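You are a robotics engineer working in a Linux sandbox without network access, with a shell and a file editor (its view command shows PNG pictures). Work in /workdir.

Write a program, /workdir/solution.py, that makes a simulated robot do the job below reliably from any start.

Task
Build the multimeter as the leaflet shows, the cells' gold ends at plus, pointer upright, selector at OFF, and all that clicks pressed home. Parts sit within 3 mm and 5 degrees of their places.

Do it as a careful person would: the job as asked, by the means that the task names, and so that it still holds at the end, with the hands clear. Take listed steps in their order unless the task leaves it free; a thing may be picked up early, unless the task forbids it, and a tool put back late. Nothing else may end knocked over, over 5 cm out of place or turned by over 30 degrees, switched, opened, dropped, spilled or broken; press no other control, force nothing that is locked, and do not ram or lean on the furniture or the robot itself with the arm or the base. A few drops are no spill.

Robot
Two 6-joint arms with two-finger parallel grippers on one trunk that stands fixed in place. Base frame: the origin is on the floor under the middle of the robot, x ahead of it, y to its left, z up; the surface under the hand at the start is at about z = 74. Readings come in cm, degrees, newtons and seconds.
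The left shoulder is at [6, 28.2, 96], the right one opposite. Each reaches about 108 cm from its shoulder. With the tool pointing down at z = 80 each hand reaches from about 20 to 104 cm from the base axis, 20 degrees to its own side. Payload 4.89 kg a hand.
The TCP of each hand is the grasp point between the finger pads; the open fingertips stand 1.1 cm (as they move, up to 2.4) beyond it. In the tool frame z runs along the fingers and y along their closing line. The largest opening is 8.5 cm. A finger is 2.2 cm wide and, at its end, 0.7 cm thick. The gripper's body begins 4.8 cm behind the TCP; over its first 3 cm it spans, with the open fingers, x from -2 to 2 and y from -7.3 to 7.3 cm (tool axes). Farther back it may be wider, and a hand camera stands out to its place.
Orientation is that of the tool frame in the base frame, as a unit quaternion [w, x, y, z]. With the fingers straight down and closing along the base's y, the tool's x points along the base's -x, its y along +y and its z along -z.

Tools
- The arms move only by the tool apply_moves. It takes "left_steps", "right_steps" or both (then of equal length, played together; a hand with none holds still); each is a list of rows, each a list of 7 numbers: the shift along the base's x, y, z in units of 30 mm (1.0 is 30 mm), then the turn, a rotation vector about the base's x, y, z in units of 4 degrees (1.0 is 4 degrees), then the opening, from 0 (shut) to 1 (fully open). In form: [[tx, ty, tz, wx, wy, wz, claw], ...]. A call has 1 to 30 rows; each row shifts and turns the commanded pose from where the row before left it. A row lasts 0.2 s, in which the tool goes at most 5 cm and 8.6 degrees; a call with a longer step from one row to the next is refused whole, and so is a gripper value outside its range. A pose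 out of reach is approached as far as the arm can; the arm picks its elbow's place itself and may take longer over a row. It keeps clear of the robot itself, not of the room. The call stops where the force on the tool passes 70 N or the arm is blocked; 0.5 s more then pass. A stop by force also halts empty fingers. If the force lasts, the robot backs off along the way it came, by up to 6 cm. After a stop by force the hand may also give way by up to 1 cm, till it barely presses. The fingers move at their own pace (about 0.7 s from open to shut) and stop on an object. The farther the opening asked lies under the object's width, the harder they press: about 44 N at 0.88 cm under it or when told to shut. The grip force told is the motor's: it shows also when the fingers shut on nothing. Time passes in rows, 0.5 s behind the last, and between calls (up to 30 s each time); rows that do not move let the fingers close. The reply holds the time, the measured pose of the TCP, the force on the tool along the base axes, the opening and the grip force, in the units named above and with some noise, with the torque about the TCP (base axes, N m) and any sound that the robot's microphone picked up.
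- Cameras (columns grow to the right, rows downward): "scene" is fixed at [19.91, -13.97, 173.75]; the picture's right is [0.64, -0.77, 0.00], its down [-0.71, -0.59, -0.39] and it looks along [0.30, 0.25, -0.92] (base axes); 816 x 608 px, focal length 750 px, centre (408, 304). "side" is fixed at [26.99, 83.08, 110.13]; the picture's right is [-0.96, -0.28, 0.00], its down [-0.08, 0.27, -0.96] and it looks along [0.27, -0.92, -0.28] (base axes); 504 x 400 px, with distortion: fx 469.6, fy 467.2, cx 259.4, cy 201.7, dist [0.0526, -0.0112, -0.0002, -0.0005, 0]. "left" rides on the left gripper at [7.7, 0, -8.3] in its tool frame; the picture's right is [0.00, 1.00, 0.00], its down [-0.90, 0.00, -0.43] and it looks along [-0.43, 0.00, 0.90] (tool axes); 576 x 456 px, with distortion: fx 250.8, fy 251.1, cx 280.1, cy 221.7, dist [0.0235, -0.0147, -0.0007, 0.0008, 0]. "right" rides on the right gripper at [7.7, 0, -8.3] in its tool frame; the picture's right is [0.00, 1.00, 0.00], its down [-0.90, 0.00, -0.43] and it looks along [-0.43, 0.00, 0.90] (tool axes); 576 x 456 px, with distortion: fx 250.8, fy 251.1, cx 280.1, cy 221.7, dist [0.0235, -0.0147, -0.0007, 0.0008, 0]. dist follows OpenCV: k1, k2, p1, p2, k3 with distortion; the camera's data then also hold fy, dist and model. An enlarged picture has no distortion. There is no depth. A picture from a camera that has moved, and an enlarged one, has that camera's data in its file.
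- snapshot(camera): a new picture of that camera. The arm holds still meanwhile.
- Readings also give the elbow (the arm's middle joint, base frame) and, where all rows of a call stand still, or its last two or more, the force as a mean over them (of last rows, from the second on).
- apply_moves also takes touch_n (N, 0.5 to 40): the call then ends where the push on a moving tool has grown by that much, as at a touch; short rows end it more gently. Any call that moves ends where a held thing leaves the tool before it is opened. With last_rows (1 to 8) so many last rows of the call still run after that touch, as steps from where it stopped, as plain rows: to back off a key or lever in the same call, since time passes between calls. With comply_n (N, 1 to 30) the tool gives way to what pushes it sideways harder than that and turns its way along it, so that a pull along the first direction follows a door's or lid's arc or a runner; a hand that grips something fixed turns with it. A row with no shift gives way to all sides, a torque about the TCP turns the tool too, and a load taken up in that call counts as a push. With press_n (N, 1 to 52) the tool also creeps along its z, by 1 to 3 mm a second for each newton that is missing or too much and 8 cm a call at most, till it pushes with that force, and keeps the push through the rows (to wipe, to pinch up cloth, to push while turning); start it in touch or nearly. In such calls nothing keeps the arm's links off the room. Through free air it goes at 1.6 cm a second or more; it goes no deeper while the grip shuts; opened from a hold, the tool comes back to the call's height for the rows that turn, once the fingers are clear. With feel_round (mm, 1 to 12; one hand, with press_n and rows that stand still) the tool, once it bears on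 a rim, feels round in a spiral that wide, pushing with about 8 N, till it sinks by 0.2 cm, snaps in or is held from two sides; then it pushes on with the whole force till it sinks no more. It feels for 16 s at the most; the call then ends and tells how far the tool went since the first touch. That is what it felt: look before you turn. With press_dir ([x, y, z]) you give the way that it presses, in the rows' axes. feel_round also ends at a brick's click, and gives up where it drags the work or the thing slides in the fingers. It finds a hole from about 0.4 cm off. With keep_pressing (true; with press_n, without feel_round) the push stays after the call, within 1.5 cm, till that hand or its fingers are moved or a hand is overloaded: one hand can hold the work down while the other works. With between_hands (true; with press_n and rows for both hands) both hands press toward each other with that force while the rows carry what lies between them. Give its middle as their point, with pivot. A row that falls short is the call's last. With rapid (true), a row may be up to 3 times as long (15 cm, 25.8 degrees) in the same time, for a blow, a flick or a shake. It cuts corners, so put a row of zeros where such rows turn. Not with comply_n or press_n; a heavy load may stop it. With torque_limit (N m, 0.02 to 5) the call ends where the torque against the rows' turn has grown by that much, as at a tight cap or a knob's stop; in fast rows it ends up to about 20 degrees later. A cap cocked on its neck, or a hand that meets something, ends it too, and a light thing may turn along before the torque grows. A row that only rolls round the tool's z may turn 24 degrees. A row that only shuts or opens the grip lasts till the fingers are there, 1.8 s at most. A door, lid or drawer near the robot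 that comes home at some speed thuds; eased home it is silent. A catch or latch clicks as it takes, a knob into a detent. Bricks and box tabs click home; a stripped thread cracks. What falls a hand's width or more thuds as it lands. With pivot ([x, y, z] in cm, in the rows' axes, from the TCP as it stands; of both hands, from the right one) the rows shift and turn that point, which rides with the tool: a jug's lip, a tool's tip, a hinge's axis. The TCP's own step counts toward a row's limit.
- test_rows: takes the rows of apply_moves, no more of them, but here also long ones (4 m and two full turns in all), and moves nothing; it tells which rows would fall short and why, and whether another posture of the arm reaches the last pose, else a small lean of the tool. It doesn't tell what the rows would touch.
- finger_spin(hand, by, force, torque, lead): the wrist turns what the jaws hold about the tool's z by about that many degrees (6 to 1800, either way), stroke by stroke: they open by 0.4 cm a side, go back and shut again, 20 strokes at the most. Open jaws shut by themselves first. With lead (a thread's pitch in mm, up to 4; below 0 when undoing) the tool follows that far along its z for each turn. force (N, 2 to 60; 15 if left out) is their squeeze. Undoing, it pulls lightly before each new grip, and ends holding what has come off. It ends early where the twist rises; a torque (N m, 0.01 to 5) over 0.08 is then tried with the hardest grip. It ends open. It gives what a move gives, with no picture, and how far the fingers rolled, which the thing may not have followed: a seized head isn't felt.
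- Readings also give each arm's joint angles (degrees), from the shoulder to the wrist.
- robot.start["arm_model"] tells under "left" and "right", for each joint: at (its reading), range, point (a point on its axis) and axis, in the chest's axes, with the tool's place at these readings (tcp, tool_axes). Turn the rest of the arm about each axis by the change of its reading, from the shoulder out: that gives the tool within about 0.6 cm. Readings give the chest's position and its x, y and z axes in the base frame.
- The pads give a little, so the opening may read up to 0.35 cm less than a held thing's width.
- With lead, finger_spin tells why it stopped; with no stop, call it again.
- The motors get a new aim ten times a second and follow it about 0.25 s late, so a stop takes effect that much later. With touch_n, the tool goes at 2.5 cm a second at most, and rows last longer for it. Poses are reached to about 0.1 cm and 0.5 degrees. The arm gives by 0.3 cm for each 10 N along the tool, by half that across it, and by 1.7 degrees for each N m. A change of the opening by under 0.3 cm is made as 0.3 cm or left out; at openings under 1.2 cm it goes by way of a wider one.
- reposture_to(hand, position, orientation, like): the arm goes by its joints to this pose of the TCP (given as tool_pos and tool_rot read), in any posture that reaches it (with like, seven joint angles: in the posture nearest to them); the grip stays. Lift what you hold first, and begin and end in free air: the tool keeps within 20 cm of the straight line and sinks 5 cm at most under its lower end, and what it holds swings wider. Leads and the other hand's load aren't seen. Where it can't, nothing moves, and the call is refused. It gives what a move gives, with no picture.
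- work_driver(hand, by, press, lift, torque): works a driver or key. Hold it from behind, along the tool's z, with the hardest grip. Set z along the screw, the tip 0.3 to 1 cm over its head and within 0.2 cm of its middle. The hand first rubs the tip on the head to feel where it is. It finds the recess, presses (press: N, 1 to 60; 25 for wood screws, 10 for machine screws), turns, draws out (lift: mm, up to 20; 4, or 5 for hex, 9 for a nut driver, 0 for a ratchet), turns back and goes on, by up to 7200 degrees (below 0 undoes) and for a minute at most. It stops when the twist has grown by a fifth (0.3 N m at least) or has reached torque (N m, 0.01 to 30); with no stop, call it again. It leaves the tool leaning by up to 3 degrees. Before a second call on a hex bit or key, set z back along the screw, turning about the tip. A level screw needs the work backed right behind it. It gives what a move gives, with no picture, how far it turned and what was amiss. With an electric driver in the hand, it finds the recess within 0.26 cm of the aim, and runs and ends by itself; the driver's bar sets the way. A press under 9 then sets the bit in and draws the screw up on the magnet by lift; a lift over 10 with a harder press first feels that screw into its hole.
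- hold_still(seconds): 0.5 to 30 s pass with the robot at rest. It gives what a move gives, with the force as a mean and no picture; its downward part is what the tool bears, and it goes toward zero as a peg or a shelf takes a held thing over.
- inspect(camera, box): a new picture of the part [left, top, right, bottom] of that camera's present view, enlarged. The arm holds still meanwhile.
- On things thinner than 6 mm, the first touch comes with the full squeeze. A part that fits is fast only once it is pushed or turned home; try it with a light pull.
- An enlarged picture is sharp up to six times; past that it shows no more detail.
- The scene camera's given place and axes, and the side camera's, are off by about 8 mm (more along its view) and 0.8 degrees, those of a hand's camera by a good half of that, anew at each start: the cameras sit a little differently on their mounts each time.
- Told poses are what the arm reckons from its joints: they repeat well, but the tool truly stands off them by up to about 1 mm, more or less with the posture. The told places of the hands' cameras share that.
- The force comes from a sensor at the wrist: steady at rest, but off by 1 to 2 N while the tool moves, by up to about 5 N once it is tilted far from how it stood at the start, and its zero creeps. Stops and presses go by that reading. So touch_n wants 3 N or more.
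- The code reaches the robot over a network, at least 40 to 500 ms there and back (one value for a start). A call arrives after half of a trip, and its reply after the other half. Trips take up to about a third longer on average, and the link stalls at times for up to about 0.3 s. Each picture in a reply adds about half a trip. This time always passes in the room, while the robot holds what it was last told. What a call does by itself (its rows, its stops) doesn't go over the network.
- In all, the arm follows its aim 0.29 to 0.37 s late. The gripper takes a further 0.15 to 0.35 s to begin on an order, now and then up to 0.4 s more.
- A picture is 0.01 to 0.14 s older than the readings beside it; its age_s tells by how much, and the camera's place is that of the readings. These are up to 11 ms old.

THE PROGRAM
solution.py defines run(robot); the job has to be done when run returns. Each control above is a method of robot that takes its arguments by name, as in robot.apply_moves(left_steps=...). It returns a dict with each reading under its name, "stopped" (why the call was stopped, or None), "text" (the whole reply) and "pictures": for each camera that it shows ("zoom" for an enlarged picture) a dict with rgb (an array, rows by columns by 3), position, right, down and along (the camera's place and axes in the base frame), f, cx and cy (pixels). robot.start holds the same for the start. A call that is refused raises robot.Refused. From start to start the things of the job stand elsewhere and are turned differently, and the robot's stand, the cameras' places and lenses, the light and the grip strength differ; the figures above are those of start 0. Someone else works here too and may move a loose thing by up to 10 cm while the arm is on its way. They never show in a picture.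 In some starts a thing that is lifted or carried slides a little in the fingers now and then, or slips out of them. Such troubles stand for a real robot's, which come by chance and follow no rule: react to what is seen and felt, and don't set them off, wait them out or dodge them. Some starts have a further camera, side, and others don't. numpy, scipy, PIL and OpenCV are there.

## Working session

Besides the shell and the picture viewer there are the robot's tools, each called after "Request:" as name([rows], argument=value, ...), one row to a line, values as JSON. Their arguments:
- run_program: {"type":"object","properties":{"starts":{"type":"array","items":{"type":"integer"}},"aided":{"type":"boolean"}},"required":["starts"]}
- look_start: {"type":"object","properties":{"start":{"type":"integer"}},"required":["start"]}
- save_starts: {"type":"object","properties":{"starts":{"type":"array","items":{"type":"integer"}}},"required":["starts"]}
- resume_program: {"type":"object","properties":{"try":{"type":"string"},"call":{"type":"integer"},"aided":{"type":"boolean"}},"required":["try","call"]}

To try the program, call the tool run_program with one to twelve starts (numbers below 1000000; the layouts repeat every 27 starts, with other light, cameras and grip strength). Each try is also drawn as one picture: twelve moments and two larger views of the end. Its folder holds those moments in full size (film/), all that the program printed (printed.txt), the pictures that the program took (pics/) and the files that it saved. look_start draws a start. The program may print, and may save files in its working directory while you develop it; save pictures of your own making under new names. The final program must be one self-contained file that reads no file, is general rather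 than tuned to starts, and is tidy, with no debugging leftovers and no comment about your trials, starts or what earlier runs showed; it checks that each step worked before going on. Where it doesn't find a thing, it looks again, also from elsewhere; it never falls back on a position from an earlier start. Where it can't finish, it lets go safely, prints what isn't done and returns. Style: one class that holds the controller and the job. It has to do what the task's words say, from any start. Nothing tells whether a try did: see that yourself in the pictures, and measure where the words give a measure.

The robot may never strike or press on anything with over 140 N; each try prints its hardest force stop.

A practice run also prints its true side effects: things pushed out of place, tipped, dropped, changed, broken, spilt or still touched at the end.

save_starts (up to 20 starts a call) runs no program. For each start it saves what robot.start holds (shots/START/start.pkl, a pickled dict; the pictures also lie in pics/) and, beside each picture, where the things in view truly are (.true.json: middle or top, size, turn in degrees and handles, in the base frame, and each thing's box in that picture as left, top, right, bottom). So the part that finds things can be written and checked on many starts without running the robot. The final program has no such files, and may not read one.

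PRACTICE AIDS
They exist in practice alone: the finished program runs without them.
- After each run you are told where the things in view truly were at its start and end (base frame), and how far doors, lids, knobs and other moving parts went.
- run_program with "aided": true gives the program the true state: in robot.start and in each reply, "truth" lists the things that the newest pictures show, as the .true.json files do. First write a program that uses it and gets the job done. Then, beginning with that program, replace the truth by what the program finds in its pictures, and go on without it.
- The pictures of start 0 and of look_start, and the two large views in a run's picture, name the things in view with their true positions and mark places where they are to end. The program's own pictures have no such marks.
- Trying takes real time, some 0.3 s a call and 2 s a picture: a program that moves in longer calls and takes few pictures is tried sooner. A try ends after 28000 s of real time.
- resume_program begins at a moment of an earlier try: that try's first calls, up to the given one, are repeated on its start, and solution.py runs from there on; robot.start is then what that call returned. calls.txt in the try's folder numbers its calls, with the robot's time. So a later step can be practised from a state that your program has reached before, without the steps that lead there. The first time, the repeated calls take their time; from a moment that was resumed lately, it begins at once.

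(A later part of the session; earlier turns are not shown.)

```bash
cd /workdir; ls; wc -l src/*; cat src/a_geo.py; cat src/b_kit.py
```

```text
ba.py
ba2.py
camv.py
d1.py
d2.py
d3.py
d4.py
d5.py
d6.py
d7.py
dims.py
ex.py
lib.py
m1.py
m2.py
meas.py
mont.py
ortho.py
pics
runs
shots
solution.py
src
start0
sv.py
t1.py
t2.py
tab.py
v
  184 src/a_geo.py
  117 src/b_kit.py
  186 src/c_fit.py
  260 src/d_find.py
  747 total
"""Builds the multimeter kit with two arms. Lengths are in cm, angles in degrees."""
import itertools
from types import SimpleNamespace as Record

import cv2
import numpy as np
from scipy.spatial.transform import Rotation

X, Y, Z = np.eye(3)


# ---------------------------------------------------------------- rigid motions

def turn(axis, angle):
    return Rotation.from_rotvec(np.radians(angle) * np.asarray(axis, float)).as_matrix()


def frame(place=(0, 0, 0), axes=np.eye(3)):
    pose = np.eye(4)
    pose[:3, :3], pose[:3, 3] = axes, place
    return pose


def inverse(pose):
    return frame(-pose[:3, :3].T @ pose[:3, 3], pose[:3, :3].T)


def carry(pose, points):
    return np.asarray(points, float) @ pose[:3, :3].T + pose[:3, 3]


def shifted(pose, shift):
    return frame(pose[:3, 3] + shift, pose[:3, :3])


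def unit(vectors):
    return vectors / (np.linalg.norm(vectors, axis=-1, keepdims=True) + 1e-12)


def rotation_vector(axes):
    return np.degrees(Rotation.from_matrix(axes).as_rotvec())


def angle_between(a, b):
    return np.degrees(np.arccos(np.clip(np.sum(unit(a) * unit(b), -1), -1, 1)))


def swing(a, b):
    """The shortest turn that takes direction a to direction b."""
    axis = np.cross(a, b)
    if np.linalg.norm(axis) < 1e-6:
        axis = np.cross(a, X if abs(a[0]) < 0.7 else Y)
    return turn(unit(axis), angle_between(a, b))


# ---------------------------------------------------------------- shapes

def box(tone, x, y, z, bevel=0.0, flat=False):
    """A block over three ranges; a number stands for a range about zero. Flat ones are print."""
    ranges = np.array([(-r / 2, r / 2) if np.isscalar(r) else sorted(r) for r in (x, y, z)], float)
    return Record(tone=tone, round=False, centre=ranges.mean(1), half=np.ptp(ranges, axis=1) / 2,
                  axes=np.eye(3), bevel=bevel * np.ones(3), flat=flat)


def rod(tone, diameter, span, at=(0, 0), bevel=0.0, flat=False, along=Z):
    """A cylinder that spans a range along z (placed at x, y) or along x (placed at y, z)."""
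    axes = np.eye(3) if along[2] else np.array([Y, Z, X]).T
    half = np.array([diameter / 2, diameter / 2, abs(span[1] - span[0]) / 2])
    return Record(tone=tone, round=True, centre=axes @ [*at, np.mean(span)], half=half,
                  axes=axes, bevel=bevel * np.ones(3), flat=flat)


def walls(tone, length, width, thick, z, at=(0, 0), bevel=0.0):
    x, y = at
    return [wall for s in (-1, 1) for wall in (
        box(tone, (x - length / 2, x + length / 2), (y + s * width / 2, y + s * (width / 2 - thick)), z, bevel),
        box(tone, (x + s * length / 2, x + s * (length / 2 - thick)), (y - width / 2, y + width / 2), z, bevel))]


def stack(solids):
    return Record(**{key: np.array([getattr(s, key) for s in solids]) for key in vars(solids[0])})


def placed(solids, pose):
    return Record(**{**vars(solids), 'centre': carry(pose, solids.centre), 'axes': pose[:3, :3] @ solids.axes})


def joined(groups):
    return Record(**{key: np.concatenate([getattr(g, key) for g in groups]) for key in vars(groups[0])})


def chosen(group, which):
    return Record(**{key: value[which] for key, value in vars(group).items()})


def gaps(solids, points):
    """Signed distances, solids by points."""
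    local = np.abs((points[None] - solids.centre[:, None]) @ solids.axes)
    over = local - solids.half[:, None]
    curved = solids.round
    over[curved, :, 0] = np.hypot(local[curved, :, 0], local[curved, :, 1]) - solids.half[curved, :1]
    over[curved, :, 1] = -9
    return np.linalg.norm(np.maximum(over, 0), axis=2) + np.minimum(over.max(2), 0)


def depths(solids, eye, rays):
    """How many ray lengths from the eye each solid begins (solids by rays), inf for a miss."""
    start = ((eye - solids.centre)[:, None] @ solids.axes).astype('f4')
    way = rays.astype('f4')[None] @ solids.axes.astype('f4')
    way[np.abs(way) < 1e-7] = 1e-7
    middle, reach = -start / way, solids.half[:, None].astype('f4') / np.abs(way)
    curved = solids.round
    if curved.any():
        s, w = start[curved, :, :2], way[curved, :, :2]
        square = np.sum(w * w, 2)
        miss = (s[..., 0] * w[..., 1] - s[..., 1] * w[..., 0]) ** 2 / square
        room = (solids.half[curved, :1] ** 2 - miss) / square
        middle[curved, :, :2] = (-np.sum(s * w, 2) / square)[..., None]
        reach[curved, :, :2] = np.where(room > 0, np.sqrt(np.abs(room)), -1)[..., None]
    near, far = (middle - reach).max(2), (middle + reach).min(2)
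    return np.where((near < far) & (near > 0), near, np.inf)


def spaced(half, step):
    count = max(1, int(round(2 * half / step)))
    return ((np.arange(count) + 0.5) / count * 2 - 1) * half


def edges_of(solid, step):
    """Edge samples: point on the core under the bevel, tangent, the two faces' normals, bevel, and
    whether it is a cylinder's flank, whose outline depends on the eye."""
    rows, half = [], solid.half
    if solid.round:
        bevel = solid.bevel[0]
        for a in np.radians(spaced(180, min(20, np.degrees(step / half[0])))):
            out = np.array([np.cos(a), np.sin(a), 0])
            rows += [(out * (half[0] - bevel) + s * Z * (half[2] - bevel), np.cross(Z, out), out, s * Z, bevel, 0)
                     for s in (-1, 1)]
        if not solid.flat:
            rows += [(z * Z, s * Z, X, -X, half[0], 1) for z in spaced(half[2] - bevel, step) for s in (-1, 1)]
    else:
        for (t, a, b), sa, sb in itertools.product(((X, Y, Z), (Y, Z, X), (Z, X, Y)), (-1, 1), (-1, 1)):
            bevel, length = solid.bevel @ t, half @ t - max(solid.bevel @ a, solid.bevel @ b)
            corner = (sa * a + sb * b) * (half - bevel)
            if length > 0.04:
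                rows += [(corner + u * t, t, sa * a, sb * b, bevel, 0) for u in spaced(length, step)]
    core, tangent, one, two, radius, flank = (np.array(column) for column in zip(*rows))
    axes = solid.axes.T
    return Record(core=core @ axes + solid.centre, tangent=tangent @ axes, one=one @ axes, two=two @ axes,
                  radius=radius, flank=flank > 0, tone=np.full(len(rows), solid.tone))


def skin_of(solid, step):
    """Points all over a solid's surface."""
    lines = [np.linspace(-h, h, int(np.ceil(2 * h / step)) + 1) for h in solid.half]
    points = np.stack(np.meshgrid(*lines), -1).reshape(-1, 3)
    points = points[(np.abs(points) > solid.half - 1e-6).any(1)]
    if solid.round:
        points[:, :2] = unit(points[:, :2]) * np.abs(points[:, :2]).max(1, keepdims=True)
    return points @ solid.axes.T + solid.centre


def shape(solids, step=0.12):
    """A thing's model: its solids, the edges that show on it and points on its surface."""
    group, shown = stack(solids), []
    for number, solid in enumerate(solids):
        edge = edges_of(solid, step)
        if solid.flat:
            thin = solid.axes[:, np.argmin(solid.half)]
            outward = thin * np.sign(thin @ solid.centre)
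            edge = chosen(edge, np.maximum(edge.one @ outward, edge.two @ outward) > 0.9)
            edge.one = edge.two = np.tile(outward, (len(edge.core), 1))
        elif len(solids) > 1:
            others = chosen(group, (np.arange(len(solids)) != number) & ~group.flat)
            sharp = edge.core + edge.radius[:, None] * (edge.one + edge.two)
            alike = (others.tone == solid.tone)[:, None]
            above, beside, under = (gaps(others, sharp + 0.02 * way) < 0 for way in
                                    (edge.one + edge.two, edge.one - edge.two, edge.two - edge.one))
            edge = chosen(edge, edge.flank | ~(above | (beside | under) & alike).any(0))
        shown.append(edge)
    skin = np.concatenate([skin_of(s, 2 * step) for s in solids if not s.flat])
    middle = (skin.min(0) + skin.max(0)) / 2
    return Record(solids=group, edges=joined(shown), skin=skin, middle=middle,
                  radius=np.linalg.norm(skin - middle, axis=1).max())


# ---------------------------------------------------------------- the kit and the bench

MAT, TABLE, WOOD, RED, BLUE, GOLD, ORANGE, GREEN, WHITE, STEEL, GREY, SLATE, DARK, BLACK = range(14)
PAIR = (-1, 1)


def around(middle, width):
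    return middle - width / 2, middle + width / 2


def disc(tone, diameter, z, at=(0, 0)):
    return rod(tone, diameter, around(z, 0.01), at, flat=True)


def cradle(tone, x, y, gap, width, bed, top):
    """A U-shaped holder for something that lies along x."""
    return [box(tone, around(x, 0.42), around(y, gap), (0.1, bed), 0.03)] + [
        box(tone, around(x, 0.6), (y + s * gap / 2, y + s * width / 2), (0.1, top), 0.04) for s in PAIR]


def case_solids():
    solids = [box(DARK, 12.3, 17.0, (0.05, 0.4))] + walls(DARK, 12.4, 17.1, 0.2, (0.05, 1.03))
    solids += walls(DARK, 5.4, 2.28, 0.24, (0.1, 1.03), (0, -4.5)) + walls(DARK, 4.16, 2.56, 0.24, (0.1, 0.94), (0, 4.6))
    solids += [box(STEEL, around(x, 0.2), around(-6.85, 0.89), (0.1, 1.92)) for x in (-5.39, 0, 5.39)]
    for s in PAIR:
        solids += [box(DARK, 12.1, around(2.76 * s, 0.28), (0.1, 0.93))]
        for at, shoulder, top in (((4.7 * s, 0), 1.19, 1.92), ((4.4 * s, 6.6), 2.18, 2.83)):
            solids += [rod(DARK, 0.8, (0.1, shoulder), at, 0.02), rod(DARK, 0.4, (0.1, top), at, 0.14)]
        for x in (0.8, 4.6):
            solids += cradle(DARK, s * x, -6.85, 1.54, 2.1, 0.66, 1.6)
    return solids


def board_solids():
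    solids = [box(GREEN, 10.4, 4.2, (0, 0.3), 0.02), rod(STEEL, 0.6, (0.1, 3.28), (-0.3, 0), 0.15),
              rod(WHITE, 1.93, (0.1, 0.7), (-3.1, -1.0)), disc(GREEN, 1.45, 0.7, (-3.1, -1.0))]
    solids += walls(WHITE, 1.93, 1.93, 0.24, (0.1, 0.7), (2.7, 0))
    solids += [disc(GOLD, 0.26, 0.3, (1.55 * np.sin(a) - 0.3, 1.55 * np.cos(a))) for a in np.radians(range(0, 360, 20))]
    return solids + [part for x in (-4.65, -2.25) for part in cradle(STEEL, x, 1.2, 0.71, 1.3, 0.69, 1.04)]


def bench_solids():
    """The mat with its wooden holders, and the tray, peg board and spools beside it."""
    solids = [box(MAT, 66, (-19.5, 13.5), (-0.9, 0), 0.15), box(WOOD, around(-25.5, 6.5), (-7.4, 5.3), (-0.1, 0.33)),
              box(WOOD, (-28.1, -12.95), around(-14, 3.14), (-0.1, 0.35)),
              box(WOOD, (10.3, 27.55), around(-15.5, 2.74), (-0.1, 0.35)),
              box(WOOD, (35.7, 56), (-9.7, -1.9), (-0.9, -0.45))]
    solids += walls(WOOD, 20.3, 22, 0.45, (-0.9, 2.65), (45.85, 9.1))
    for s in PAIR:
        solids += [box(WOOD, around(2.5 * s - 25.5, 0.8), (-7.2, 5.2), (0.1, 1.28), 0.08),
                   rod(WOOD, 1.8, (0.1, 1.2), (23.5 + 2.5 * s, -15.5)), rod(WOOD, 1.6, (-0.8, 3.3), (42.9 + 3.9 * s, -6.3)),
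                   rod(ORANGE, 5.1, (-0.9, -0.65), (41.9 + 3.9 * s, -16.1)), rod(STEEL, 4.3, (-0.8, 3.6), (41.9 + 3.9 * s, -16.1)),
                   rod(ORANGE, 5.1, (3.5, 3.8), (41.9 + 3.9 * s, -16.1))]
        solids += cradle(WOOD, 15.05 + 1.2 * s, -15.5, 0.72, 1.26, 0.8, 1.15)
        for x in (-25, -16):
            solids += cradle(WOOD, x + 1.6 * s, -14, 1.52, 2.08, 0.89, 1.64)
    return solids


def jack_solids(tone):
    return [rod(tone, 1.4, (0.7, 1.9), bevel=0.08), rod(GOLD, 0.77, (0, 1.0), bevel=0.12), disc(BLACK, 0.42, 1.9)]


SHAPES = dict(
    case=shape(case_solids(), 0.25),
    cell=shape([rod(BLUE, 1.45, (-2.5, 1.0), bevel=0.03), rod(GOLD, 1.45, (1.0, 2.38), bevel=0.03),
                rod(STEEL, 0.56, (2.0, 2.5), bevel=0.03)]),
    movement=shape([box(GREY, 3.6, 1.98, (0, 1.6), 0.08), rod(GOLD, 0.4, (1.0, 2.68), (0, -0.4), 0.1)]
                   + [box(ORANGE, 1.78, around(0.99 * s, 0.01), (0.42, 1.2), flat=True) for s in PAIR]),
    battery=shape([box(RED, 4.8, 1.7, (0, 2.6), 0.1)], 0.15),
    board=shape(board_solids(), 0.15),
    trimmer=shape([box(BLUE, 1.4, 1.4, (0, 1.3), 0.06), rod(STEEL, 0.6, (1.0, 2.98), bevel=0.14)], 0.1),
    buzzer=shape([rod(BLACK, 1.4, (0, 1.4), bevel=0.08), disc(STEEL, 0.25, 1.4)], 0.1),
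    fuse=shape([rod(WHITE, 0.56, (-1.5, 1.5))] + [rod(STEEL, 0.6, (s, 1.58 * s), bevel=0.03) for s in PAIR], 0.1),
    rotor=shape([rod(WHITE, 2.46, (0, 1.2))] + [disc(BLACK, 0.65, z) for z in (-0.001, 1.2)]),
    scale=shape([box(WHITE, 10.4, 4.4, (0, 0.25), 0.02), disc(BLACK, 0.64, 0.25, (0, -1.4))]
                + [disc(BLACK, 0.5, 0.25, (4.4 * s, 1.0)) for s in PAIR], 0.15),
    pointer=shape([rod(RED, 1.3, (0, 0.9), bevel=0.03), box(RED, 0.15, (0, 3.3), (0.16, 0.29))], 0.1),
    panel=shape([box(BLACK, 11.7, 5.2, (0, 3.2), 0.03), disc(RED, 1.92, 3.2, (4.6, 1.3)), disc(BLACK, 1.92, 3.2, (4.6, -1.3))]
                + [disc(BLACK, 0.72, 3.2, (x, 0)) for x in (-0.3, 2.7)], 0.2),
    window=shape(walls(GREY, 11.7, 5.2, 0.24, (0, 4.38), bevel=0.02) + [box(GREY, 11.2, 4.7, around(4.2, 0.01), flat=True)], 0.25),
    cover=shape([box(DARK, 11.7, 5.2, (0, 3.2), 0.03), box(DARK, 4.7, 1.2, (1.0, 4.3), 0.08)], 0.2),
    red_jack=shape(jack_solids(RED), 0.1),
    black_jack=shape(jack_solids(BLACK), 0.1),
    wheel=shape([rod(GOLD, 1.7, (0, 1.4), bevel=0.1), disc(BLACK, 0.65, -0.001)], 0.1),
    selector=shape([rod(SLATE, 3.4, (0, 1.1), bevel=0.08), box(SLATE, 0.9, 3.15, (0.5, 2.12), 0.08),
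                    box(WHITE, 0.21, (0.3, 1.5), around(2.12, 0.01), flat=True)]),
    bench=shape(bench_solids(), 0.5))


# ---------------------------------------------------------------- the gripper

FULL_WIDTH = 8.53
CAMERA = np.array([7.7, 0, -8.3])


def tip_reach(width):
    """How far the fingertips stand beyond the TCP at this opening."""
    return np.sqrt(5.749 ** 2 - (width / 2 - 0.57) ** 2) - 3.35


def pad_solids(width):
    tip = tip_reach(width)
    return [box(tone, 2.2, (s * (width / 2 + a), s * (width / 2 + b)), (tip - 3.75, tip), (0, 0.5, 0))
            for s in PAIR for tone, a, b in ((BLACK, 0, 0.155), (GREY, 0.155, 0.655))]


def gripper_solids(width):
    tip, inner = tip_reach(width), width / 2
    solids = pad_solids(width)
    for s in PAIR:
        solids += [box(BLACK, 1.6, (s * (inner + 0.6), s * (inner + 1.3)), (tip - 4.5, tip - 0.6)),
                   box(BLACK, 2.8, (s * (inner + 0.4), s * (inner + 2.6)), (tip - 6.0, tip - 3.4))]
    return solids + [box(BLACK, 4, 2 * (4.9 + 0.28 * width), (-8.5, -4.6)), rod(BLACK, 8.4, (-24, -6.5)),
                     box(BLACK, (-5.6, 0), 4, (-12.5, -8.3))]
```

```bash
cd /workdir; cat src/c_fit.py; cat src/d_find.py
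```

```text
# ---------------------------------------------------------------- fitting models to pictures

def pixels(view, points):
    local = (points - view.pose[:3, 3]) @ view.pose[:3, :3]
    return local[..., :2] / np.maximum(local[..., 2:], 1e-3) * view.focal + view.centre


def rays_through(view, spots):
    local = (np.asarray(spots, float) - view.centre) / view.focal
    return np.concatenate([local, np.ones_like(local[..., :1])], -1) @ view.pose[:3, :3].T


def within(view, spots, margin=2):
    return ((spots > margin) & (spots < np.array(view.image.shape[1::-1]) - 1 - margin)).all(-1)


def sample(image, spots):
    flat = spots.reshape(len(spots), -1, 2).astype('f4')
    values = cv2.remap(image, flat, None, cv2.INTER_LINEAR, borderMode=cv2.BORDER_REPLICATE)
    return values.reshape(spots.shape[:-1] + image.shape[2:])


def outline(model, pose, view, screens):
    """The model's edges as this view sees them: points, the directions across and along them, and
    their tones. Screens are other solids that may hide them."""
    edge, eye = model.edges, carry(inverse(pose), view.pose[:3, 3])
    sight = unit(eye - edge.core)
    first, second = np.sum(edge.one * sight, 1), np.sum(edge.two * sight, 1)
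    across = unit(np.cross(edge.tangent, sight))
    across[(np.sum(across * (edge.one + edge.two), 1) < 0) & ~edge.flank] *= -1
    rim = (first * second < 0) | edge.flank
    points = edge.core + edge.radius[:, None] * np.where(rim[:, None], across, unit(edge.one + edge.two))
    keep = ((np.maximum(first, second) > 0.05) | edge.flank) & (np.abs(np.sum(edge.tangent * sight, 1)) < 0.97)
    seen = Record(points=carry(pose, points), across=across @ pose[:3, :3].T, along=edge.tangent @ pose[:3, :3].T,
                  rim=rim, print=np.sum(edge.one * edge.two, 1) > 0.9, tone=edge.tone)
    seen = chosen(seen, keep & within(view, pixels(view, seen.points), 4))
    eye = view.pose[:3, 3]
    own = placed(chosen(model.solids, ~model.solids.flat), pose)
    rays = seen.points + 0.04 * seen.across * seen.rim[:, None] - eye
    clear = depths(own, eye, rays).min(0) > 1 - 0.12 / np.linalg.norm(rays, axis=1)
    if screens is not None and len(screens.half):
        for side in (-0.06, 0.06):
            rays = seen.points + side * seen.across - eye
            clear &= depths(screens, eye, rays).min(0) > 1 - 0.25 / np.linalg.norm(rays, axis=1)
    return chosen(seen, clear)


def edge_offsets(view, seen, window):
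    """How far across each model edge the picture's edge lies, and how distinct that is (0 to 1)."""
    pixel = np.median((seen.points - view.pose[:3, 3]) @ view.pose[:3, 2]) / view.focal
    window = max(window, 2.5 * pixel)
    step = max(0.8 * pixel, window / 14)
    offsets = np.arange(-np.ceil(window / step) - 2, np.ceil(window / step) + 3) * step
    points = (seen.points[:, None, None] + offsets[:, None, None] * seen.across[:, None, None]
              + np.array([-2, 0, 2])[:, None] * pixel * seen.along[:, None, None])
    colours = sample(view.image, pixels(view, points)).mean(2)
    contrast = np.linalg.norm(colours[:, 2:] - colours[:, :-2], axis=2)
    left, middle, right = contrast[:, :-2], contrast[:, 1:-1], contrast[:, 2:]
    offsets = offsets[2:-2]
    strength = middle / (colours[:, 2:-2].mean(2) + 25)
    merit = np.sqrt(strength) * np.exp(-(offsets / window) ** 2) * ((middle >= left) & (middle > right))
    best = np.arange(len(merit)), merit.argmax(1)
    between = 0.5 * (right - left)[best] / np.maximum((2 * middle - left - right)[best], 1e-6)
    distinct = np.clip((strength[best] - 0.035) / 0.15, 0, 1) * (merit[best] > 0)
    return offsets[best[1]] + np.clip(between, -0.5, 0.5) * step, distinct, pixel


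def nudged(pose, change, about):
    """The pose after a small shift and a small turn (radians) about a point, in the base's axes."""
    spin = Rotation.from_rotvec(change[3:]).as_matrix()
    return frame(about + spin @ (pose[:3, 3] - about) + change[:3], spin @ pose[:3, :3])


def robust_solve(rows, offsets, weights, scale, stiffness, pull):
    """Least squares that plays down outliers, with springs that pull the unknowns toward given values."""
    change = np.zeros(rows.shape[1])
    for spread in (3 * scale, 2 * scale, scale, scale):
        trust = weights / (1 + ((offsets - rows @ change) / spread) ** 2) ** 2 / (3 * scale) ** 2
        change = np.linalg.solve(rows.T @ (rows * trust[:, None]) + stiffness,
                                 rows.T @ (offsets * trust) + stiffness @ pull)
    return change


def slide(view, seen, reach):
    """The shift across the line of sight that lays these edges best on the picture's edges."""
    spots = pixels(view, seen.points)
    normals = unit(pixels(view, seen.points + 0.01 * seen.across) - spots)
    depth = np.median((seen.points - view.pose[:3, 3]) @ view.pose[:3, 2])
    radius = reach * view.focal / depth
    step = max(1.5, radius / 20)
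    image = np.log(cv2.GaussianBlur(view.image, (0, 0), 0.6 * step) + 25)
    line = np.arange(-radius, radius + step, step)
    shifts = np.stack(np.meshgrid(line, line), -1).reshape(-1, 1, 2)
    few = slice(None, None, 1 + len(spots) // 250)
    ahead, behind = (sample(image, spots[few] + s * step * normals[few] + shifts) for s in PAIR)
    merit = np.minimum(np.linalg.norm(ahead - behind, axis=2), 0.5).mean(1)
    merit *= 1 - 0.1 * np.sum(shifts[:, 0] ** 2, 1) / radius ** 2
    return view.pose[:3, :2] @ shifts[merit.argmax(), 0] * depth / view.focal


def body(model, pose, give=(5, 60), axes=np.eye(3)):
    """A model to be fitted. Give tells how far it may be off, in cm and degrees along the given axes."""
    shift, spin = (np.ones(3) * amount for amount in give)
    stiffness = np.zeros((6, 6))
    stiffness[:3, :3] = axes / shift ** 2 @ axes.T
    stiffness[3:, 3:] = axes / np.radians(spin) ** 2 @ axes.T
    return Record(model=model, pose=pose, expected=pose, stiffness=stiffness, match=0.0, count=0)


def rig(views, give=(0.001, 0.001)):
    """Views whose cameras are off by the same unknown amount. Each may carry fixed bodies as marks."""
    return Record(views=[Record(**vars(view)) for view in views], offset=np.eye(4),
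                  stiffness=np.diag(np.repeat([give[0], np.radians(give[1])], 3) ** -2.0))


def adjust(bodies, rigs, windows, screens=None):
    """Fits bodies and cameras together to the edges in the pictures, in ever narrower windows.
    Each body's match is then the share of its edges that the pictures show where they should be."""
    size = 6 * (len(bodies) + len(rigs))
    for window in windows:
        rows, offsets, weights, hits = [np.zeros((0, size))], [[]], [[]], [[[]] for _ in bodies]
        middles = [carry(b.pose, b.model.middle) for b in bodies]
        solids = [placed(chosen(b.model.solids, ~b.model.solids.flat), b.pose) for b in bodies]
        for r, cameras in enumerate(rigs, len(bodies)):
            for view in cameras.views:
                for k, thing in enumerate(bodies + getattr(view, 'marks', [])):
                    others = [s for j, s in enumerate(solids) if j != k] + [view.hand] + [screens] * (screens is not None)
                    seen = outline(thing.model, thing.pose, view, joined(others) if k < len(bodies) else None)
                    if len(seen.points) < 3:
                        continue
                    offset, distinct, pixel = edge_offsets(view, seen, window)
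                    row = np.zeros((len(offset), size))
                    lever = np.cross(seen.points - view.pose[:3, 3], seen.across)
                    row[:, 6 * r:6 * r + 6] = -np.hstack([seen.across @ view.pose[:3, :3], lever @ view.pose[:3, :3]])
                    if k < len(bodies):
                        row[:, 6 * k:6 * k + 6] = np.hstack([seen.across, np.cross(seen.points - middles[k], seen.across)])
                        hits[k].append(((np.abs(offset) < 0.025 + 0.6 * pixel) & (distinct > 0.1))[seen.rim | seen.print])
                    rows.append(row)
                    offsets.append(offset)
                    weights.append(distinct * np.where(seen.rim | seen.print, 1, 0.3) / (1 + (pixel / 0.03) ** 2))
        stiffness, pull = np.zeros((size, size)), []
        for k, item in enumerate(bodies + rigs):
            stiffness[6 * k:6 * k + 6, 6 * k:6 * k + 6] = item.stiffness
        for thing, middle in zip(bodies, middles):
            pull += [carry(thing.expected, thing.model.middle) - middle,
                     np.radians(rotation_vector(thing.expected[:3, :3] @ thing.pose[:3, :3].T))]
        for cameras in rigs:
            pull += [-cameras.offset[:3, 3], -np.radians(rotation_vector(cameras.offset[:3, :3]))]
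        change = robust_solve(np.vstack(rows), np.concatenate(offsets), np.concatenate(weights), max(window / 3, 0.012),
                              stiffness, np.concatenate(pull)).reshape(-1, 6)
        for thing, middle, step, hit in zip(bodies, middles, change, hits):
            thing.pose, hit = nudged(thing.pose, step, middle), np.concatenate(hit)
            thing.match, thing.count = hit.sum() / (len(hit) + 3), len(hit)
        for cameras, step in zip(rigs, change[len(bodies):]):
            step = nudged(np.eye(4), step, np.zeros(3))
            cameras.offset = cameras.offset @ step
            for view in cameras.views:
                view.pose = view.pose @ step


def agreement(model, pose, views):
    """The mean distinctness of the picture's edges right where the model has its edges."""
    marks = []
    for view in views:
        seen = outline(model, pose, view, None)
        offset, distinct, pixel = edge_offsets(view, seen, 0.04)
        marks.append(distinct * np.exp(-(offset / (0.01 + 0.5 * pixel)) ** 2))
    return np.concatenate(marks).mean()


def mount_from_pads(views):
    """How a hand's camera sits off its told place, from pictures of its own finger pads."""
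    best = None
    for depth in np.linspace(-1.2, 1.2, 9):
        pads, first = views[0].marks[0], Record(**{**vars(views[0]), 'pose': views[0].pose @ frame(depth * Z)})
        start = frame(depth * Z - slide(first, outline(pads.model, pads.pose, first, None), 1.2) @ first.pose[:3, :3])
        cameras = rig(views, (0.5, 0.7))
        for view in cameras.views:
            view.pose = view.pose @ start
        adjust([], [cameras], (0.15, 0.1, 0.07, 0.05, 0.04, 0.03))
        merit = np.mean([agreement(view.marks[0].model, view.marks[0].pose, [view]) for view in cameras.views])
        if best is None or merit > best[0]:
            best = merit, start @ cameras.offset
    return best


# ---------------------------------------------------------------- finding things by colour and shape

# Per tone: log brightness, log red/green and log blue/green relative to the mat, then their spreads.
COLOURS = np.array([
    [-0.25, 0.00, 0.00, 0.40, 0.028, 0.036], [-0.45, -0.22, 0.02, 0.38, 0.036, 0.040],
    [-0.40, 0.13, -0.13, 0.42, 0.045, 0.060], [-0.85, 0.95, 0.05, 0.55, 0.230, 0.130],
    [-0.45, -0.65, 0.75, 0.50, 0.200, 0.230], [0.00, 0.16, -0.95, 0.55, 0.100, 0.300],
    [-0.30, 0.60, -0.42, 0.45, 0.170, 0.180], [-0.25, -0.80, -0.22, 0.45, 0.170, 0.110],
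    [0.40, -0.07, 0.15, 0.22, 0.040, 0.055], [0.05, -0.07, 0.16, 0.45, 0.040, 0.055],
    [-0.25, -0.09, 0.18, 0.38, 0.040, 0.060], [-0.40, -0.12, 0.12, 0.33, 0.035, 0.045],
    [-0.75, -0.11, 0.11, 0.30, 0.040, 0.055], [-1.20, -0.07, 0.15, 0.36, 0.060, 0.090]], 'f4')
UP = [Z]
LEANING = [turn(Y, a) @ Z for a in (32, 90, 148)]
FACES = [Z, -Z, X, Y, -Y]
# Per kind: the directions in the part that may point up, and after how many degrees of yaw it looks the same.
RESTS = dict(
    case=[(Z, 360)], board=[(Z, 360)], scale=[(Z, 360)], panel=[(Z, 360)], cover=[(Z, 180)], window=[(Z, 180)],
    battery=[(Z, 180), (Y, 180), (X, 180)],
    cell=[(turn(Y, a) @ Z, 360) for a in (68, 90, 112)] + [(Z, 1), (-Z, 1)],
    fuse=[(X, 180), (turn(Y, 70) @ Z, 360)],
    movement=[(up, 360) for up in FACES],
    selector=[(Z, 360), (-Z, 180)] + [(turn(axis, a) @ Z, 360) for axis in (X, Y) for a in (-32, 32)] + [(X, 360)],
    rotor=[(Z, 1), (turn(Y, 35) @ Z, 360), (X, 180)],
    trimmer=[(Z, 90)] + [(turn(Y, a) @ Z, 360) for a in (30, 62, 90, 115)],
    pointer=[(Z, 360), (-Z, 360)] + [(turn(axis, a) @ Z, 360) for axis in (X, Y) for a in (-28, 28)]
    + [(unit(s * X + 0.2 * Y), 360) for s in PAIR],
    wheel=[(Z, 1), (-Z, 1)] + [(up, 360) for up in LEANING], buzzer=[(Z, 1), (-Z, 1)] + [(up, 360) for up in LEANING],
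    red_jack=[(Z, 1), (-Z, 1)] + [(turn(Y, a) @ Z, 360) for a in (60, 90, 120)])
RESTS['black_jack'] = RESTS['red_jack']


def colour_features(colours):
    logs = np.log(colours + 4.0)
    return np.stack([logs[..., 1], logs[..., 0] - logs[..., 1], logs[..., 2] - logs[..., 1]], -1)


def mat_colour(view, tint):
    """The features of the lit mat in this view, given the mat's tint in this camera."""
    features = colour_features(view.image[::4, ::4].reshape(-1, 3))
    for tone, gain in ((MAT, 0), (TABLE, 0.25)):
        alike = np.linalg.norm(features[:, 1:] - tint - COLOURS[tone, 1:3], axis=1) < 0.05
        if alike.mean() > 0.03:
            return np.r_[np.percentile(features[alike, 0], 70) + gain, tint]
    return np.r_[np.percentile(features[:, 0], 90), tint]


def evidence(view, spots):
    """For each spot how well its colour suits each tone (-1 to 1), and how unlike the bench it is (0 to 1)."""
    features = colour_features(sample(view.image, spots)) - view.white.astype('f4')
    noise = 1 + 0.5 * np.clip(-features[..., :1] - 0.5, 0, 1.5) * np.array([0, 1, 1], 'f4')
    distance = np.linalg.norm((features[..., None, :] - COLOURS[:, :3]) / COLOURS[:, 3:] / noise[..., None, :], axis=-1)
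    ground = distance[..., :RED].min(-1)
    return np.clip((np.minimum(ground, 3.8)[..., None] - distance) / 1.2, -1, 1), np.clip((ground - 2) / 1.5, 0, 1)


def level_grid(pose, xs, ys, z):
    return carry(pose, np.stack([*np.meshgrid(xs, ys), np.full((len(ys), len(xs)), z)], -1))


def first_hits(solids, eye, rays):
    """The distance and the tone of what each ray meets first; tone -1 where it meets nothing."""
    flat = rays.reshape(-1, 3)
    aim, sight = unit(unit(flat).mean(0)), solids.centre - eye
    size = np.degrees(np.arcsin(np.minimum(np.linalg.norm(solids.half, axis=1) / np.linalg.norm(sight, axis=1), 1)))
    solids = chosen(solids, angle_between(sight, aim) - size < angle_between(flat, aim).max())
    if not len(solids.half):
        return np.full(rays.shape[:-1], np.inf), np.full(rays.shape[:-1], -1)
    found = depths(solids, eye, flat)
    distance = found.min(0)
    return distance.reshape(rays.shape[:-1]), np.where(distance < np.inf, solids.tone[found.argmin(0)], -1).reshape(rays.shape[:-1])


def find_mat(views):
    """The bench's pose, from the mat: a redder rectangle on the green table."""
    xs, ys = np.arange(10, 100, 0.5), np.arange(-60, 60, 0.5)
    ground = level_grid(np.eye(4), xs, ys, 74.9)
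    total, count = np.zeros(ground.shape[:2] + (3,)), np.zeros(ground.shape[:2] + (1,))
    for view in views:
        spots = pixels(view, ground)
        shown = within(view, spots) & (first_hits(view.hand, view.pose[:3, 3], ground - view.pose[:3, 3])[1] < 0)
        features = colour_features(sample(view.image, spots))
        total += (features - np.median(features[shown], 0)) * shown[..., None]
        count += shown[..., None]
    redness = np.clip(total / np.maximum(count, 1), -0.15, 0.15)[..., 1].astype('f4')
    local = np.stack(np.meshgrid(*[np.arange(-40, 40.1, 0.5)] * 2), -1)
    best = None
    for yaw in np.arange(-114, -65, 1.5):
        x, y = np.moveaxis(local @ turn(Z, yaw)[:2, :2], -1, 0)
        border = np.maximum(np.abs(x) - 33, np.abs(y + 3) - 16.5)
        merit = cv2.filter2D(redness, -1, (-np.sign(border) * (np.abs(border) < 2.2)).astype('f4'), borderType=cv2.BORDER_CONSTANT)
        if best is None or merit.max() > best[0]:
            best = merit.max(), frame(ground.reshape(-1, 3)[merit.argmax()], turn(Z, yaw))
    return best[1]


def mat_tint(views, bench):
    points = level_grid(bench, np.arange(-31, 31, 0.5), np.arange(-18, 12, 0.5), 0).reshape(-1, 1, 3)
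    found = np.concatenate([colour_features(sample(v.image, pixels(v, points)))[within(v, pixels(v, points))] for v in views])
    tints = found[found[:, 0] > np.percentile(found[:, 0], 40), 1:]
    tint = np.median(tints, 0)
    for _ in range(3):
        tint = tints[np.linalg.norm(tints - tint, axis=1) < 0.06].mean(0)
    return tint


def colour_maps(view, points, known):
    """Evidence on a grid of points. Where known solids show, their colours count for no other thing."""
    eye, spots = view.pose[:3, 3], pixels(view, points)
    suits, strange = evidence(view, spots)
    distance, tone = first_hits(joined([known, view.hand]), eye, points - eye)
    taken = cv2.dilate((tone >= RED).astype('u1'), np.ones((3, 3), 'u1')) > 0
    suits[taken] = np.minimum(suits[taken], -0.4)
    strange[taken] = 0
    return Record(suits=suits, strange=strange, shown=within(view, spots), distance=distance, rays=points - eye, eye=eye)


def likely_places(kind, views, bench, known, count):
    """The points on and around the mat where most of this kind's colours gather."""
    model = SHAPES[kind]
    step, flat = (0.25, False) if model.radius < 4 else (0.5, True)
    height = dict(case=0.6, board=1.6, scale=1.5, panel=3.2, cover=3.2, window=4.0).get(kind, 0.5)
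    points = level_grid(bench, np.arange(-43, 43, step), np.arange(-27, 20, step), height)
    size = model.solids.half.prod(1) * ~model.solids.flat
    tones = np.unique(model.solids.tone[size > 0.3 * size.max()])
    total, weight, clutter = (np.zeros(points.shape[:2], 'f4') for _ in range(3))
    for view in views:
        rows, columns = np.nonzero(within(view, pixels(view, points)))
        if len(rows):
            part = np.s_[rows.min():rows.max() + 1, columns.min():columns.max() + 1]
            maps = colour_maps(view, points[part], known)
            share = maps.shown * unit(maps.rays)[..., 2] ** 12 * view.focal
            total[part] += share * np.maximum(maps.suits[..., tones].max(-1), 0)
            clutter[part] += share * maps.strange
            weight[part] += share
    suits, clutter = (m / np.maximum(weight, 1e-6) for m in (total, clutter))
    inner = 0.8 * np.sqrt(np.prod(np.sort(np.ptp(model.skin, axis=0))[1:]) / np.pi) * (0.6 if kind == 'pointer' else 1)
    reach = int((model.radius + 1) / step) + 1
    radius = step * np.hypot(*np.mgrid[-reach:reach + 1, -reach:reach + 1])
    core, ring = (radius < inner).astype('f4'), (np.abs(radius - model.radius - 0.6) < 0.4).astype('f4')
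    merit = cv2.filter2D(suits, -1, core / core.sum()) - (0.5 if flat else 0.8) * cv2.filter2D(clutter, -1, ring / ring.sum())
    places = []
    for _ in range(count):
        row, column = np.unravel_index(merit.argmax(), merit.shape)
        if merit[row, column] < 0.04:
            break
        places.append(points[row, column])
        cv2.circle(merit, (int(column), int(row)), int(max(model.radius, 1.5) / step), -1, -1)
    return places


def facing_grid(view, point, half, step):
    """A square grid through the point that faces the camera."""
    line = np.arange(-int(half / step), int(half / step) + 1) * step
    axes = swing(view.pose[:3, 2], unit(point - view.pose[:3, 3])) @ view.pose[:3, :3]
    return level_grid(frame(point, axes), line, line, 0)


def grid_step(model):
    return np.clip(model.radius / 22, 0.07, 0.3)


def surround(tones, step):
    cover = (tones >= 0).astype('u1')
    near, far = (cv2.dilate(cover, cv2.getStructuringElement(cv2.MORPH_ELLIPSE, (2 * n + 1,) * 2))
                 for n in (1, 2 + int(0.25 / step)))
    return far > near


def colour_match(model, pose, views, known):
    """How well the pictures' colours bear out this pose: 1 at best, below 0 if they speak against it."""
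    total = weight = 0
    step, middle = grid_step(model), carry(pose, model.middle)
    for view in views:
        if within(view, pixels(view, middle), -0.5 * view.focal * model.radius / np.linalg.norm(middle - view.pose[:3, 3])):
            maps = colour_maps(view, facing_grid(view, middle, model.radius + 0.5, step), known)
            distance, tones = first_hits(placed(model.solids, pose), maps.eye, maps.rays)
            inside = (tones >= 0) & maps.shown & (distance < maps.distance + 0.02)
            ring = surround(tones, step) & maps.shown
            if inside.sum() > 0.3 * (tones >= 0).sum() and ring.any():
                suits = np.take_along_axis(maps.suits, np.maximum(tones, 0)[..., None], 2)[..., 0]
                share = inside.sum() * view.focal / np.linalg.norm(middle - maps.eye)
                total += share * (suits[inside].mean() - 1.5 * maps.strange[ring].mean())
                weight += share
    return total / weight if weight else -1.0


def resting(model, pose, ground):
    """The pose lowered or raised till the model just lies on the solids."""
    skin = carry(pose, model.skin[::1 + len(model.skin) // 400])
    near = chosen(ground, gaps(ground, skin.mean(0)[None])[:, 0] < model.radius + 3)
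    lifts = np.arange(2.0, -3.0, -0.05)
    touching = [gaps(near, skin + lift * Z).min() < -0.06 for lift in lifts[::4]]
    first = 4 * max(np.argmax(touching) - 1, 0)
    free = [lift for lift in lifts[first:first + 5] if gaps(near, skin + lift * Z).min() >= -0.06]
    return shifted(pose, (min(free, default=0) + 0.04) * Z) if any(touching) else pose


def guesses(kind, point, view, known, count, slack):
    """Poses near the point whose pictures would best resemble this view."""
    model = SHAPES[kind]
    step = grid_step(model)
    margin = int(slack / step) + 1
    points = facing_grid(view, point, model.radius + 0.5 + margin * step, step)
    maps = colour_maps(view, points, known)
    suits, strange = np.where(maps.shown[..., None], maps.suits, 0), maps.strange * maps.shown
    rays, found = maps.rays[margin:-margin, margin:-margin], []
    for up, period in RESTS[kind]:
        for yaw in np.arange(0, period, 6 if model.radius > 4 else 12 if model.radius > 1.6 and up[2] > 0.99 else 18):
            axes = turn(Z, yaw) @ swing(up, Z)
            pose = frame(point - axes @ model.middle, axes)
            tones = first_hits(placed(model.solids, pose), maps.eye, rays)[1]
            merit = -0.7 * cv2.matchTemplate(strange, surround(tones, step).astype('f4'), cv2.TM_CCORR)
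            for tone in np.unique(tones[tones >= 0]):
                merit += cv2.matchTemplate(suits[..., tone], (tones == tone).astype('f4'), cv2.TM_CCORR)
            row, column = np.unravel_index(merit.argmax(), merit.shape)
            middle = points[row + len(rays) // 2, column + len(rays) // 2]
            found.append((merit.max(), shifted(pose, middle - point)))
    poses = []
    for _, pose in sorted(found, key=lambda guess: -guess[0]):
        if len(poses) < count and all(np.linalg.norm(rotation_vector(pose[:3, :3] @ p[:3, :3].T)) > 25 for p in poses):
            poses.append(pose)
    return poses


def on_ground(model, pose, eye, ground):
    """The pose moved along the line of sight till the model lies on the solids."""
    sight = carry(pose, model.middle) - eye
    for _ in range(2):
        pose = shifted(pose, sight / sight[2] * (resting(model, pose, ground)[2, 3] - pose[2, 3]))
    return pose


def rate(model, pose, views, known, give=(0.35, 20), windows=(0.3, 0.2, 0.14, 0.1, 0.07, 0.05)):
    """Fits a pose to the views and rates it by colours and edges."""
    thing = body(model, pose, give)
    screens = chosen(known, ~known.flat & (gaps(known, carry(pose, model.middle)[None])[:, 0] < model.radius + 6))
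    adjust([thing], [rig(views)], windows, screens)
    thing.colour = colour_match(model, thing.pose, views, known)
    thing.merit = 0.5 * thing.colour + 0.5 * thing.match
    return thing


def recognise(kind, point, views, known, ground, count=4, slack=None):
    """The best fit of this kind of part near the point, or None if no view shows the place."""
    model = SHAPES[kind]
    views = [v for v in views if within(v, pixels(v, point), -60 * (model.radius > 4))]
    if not views:
        return None

    def worth(view):
        maps = colour_maps(view, facing_grid(view, point, model.radius, model.radius / 4), known)
        clear = maps.shown & (maps.distance > 1 - 1.2 / np.linalg.norm(point - maps.eye))
        return clear.mean() ** 3 * unit(point - maps.eye)[2] ** 2 * np.sqrt(view.focal / np.linalg.norm(point - maps.eye))

    views = sorted(views, key=worth, reverse=True)[:4]
    poses = guesses(kind, point, views[0], known, count, slack or 0.5 + 0.45 * model.radius)
    fits = [rate(model, on_ground(model, pose, views[0].pose[:3, 3], ground), views, known) for pose in poses]
    return max(fits, key=lambda thing: thing.merit)
```

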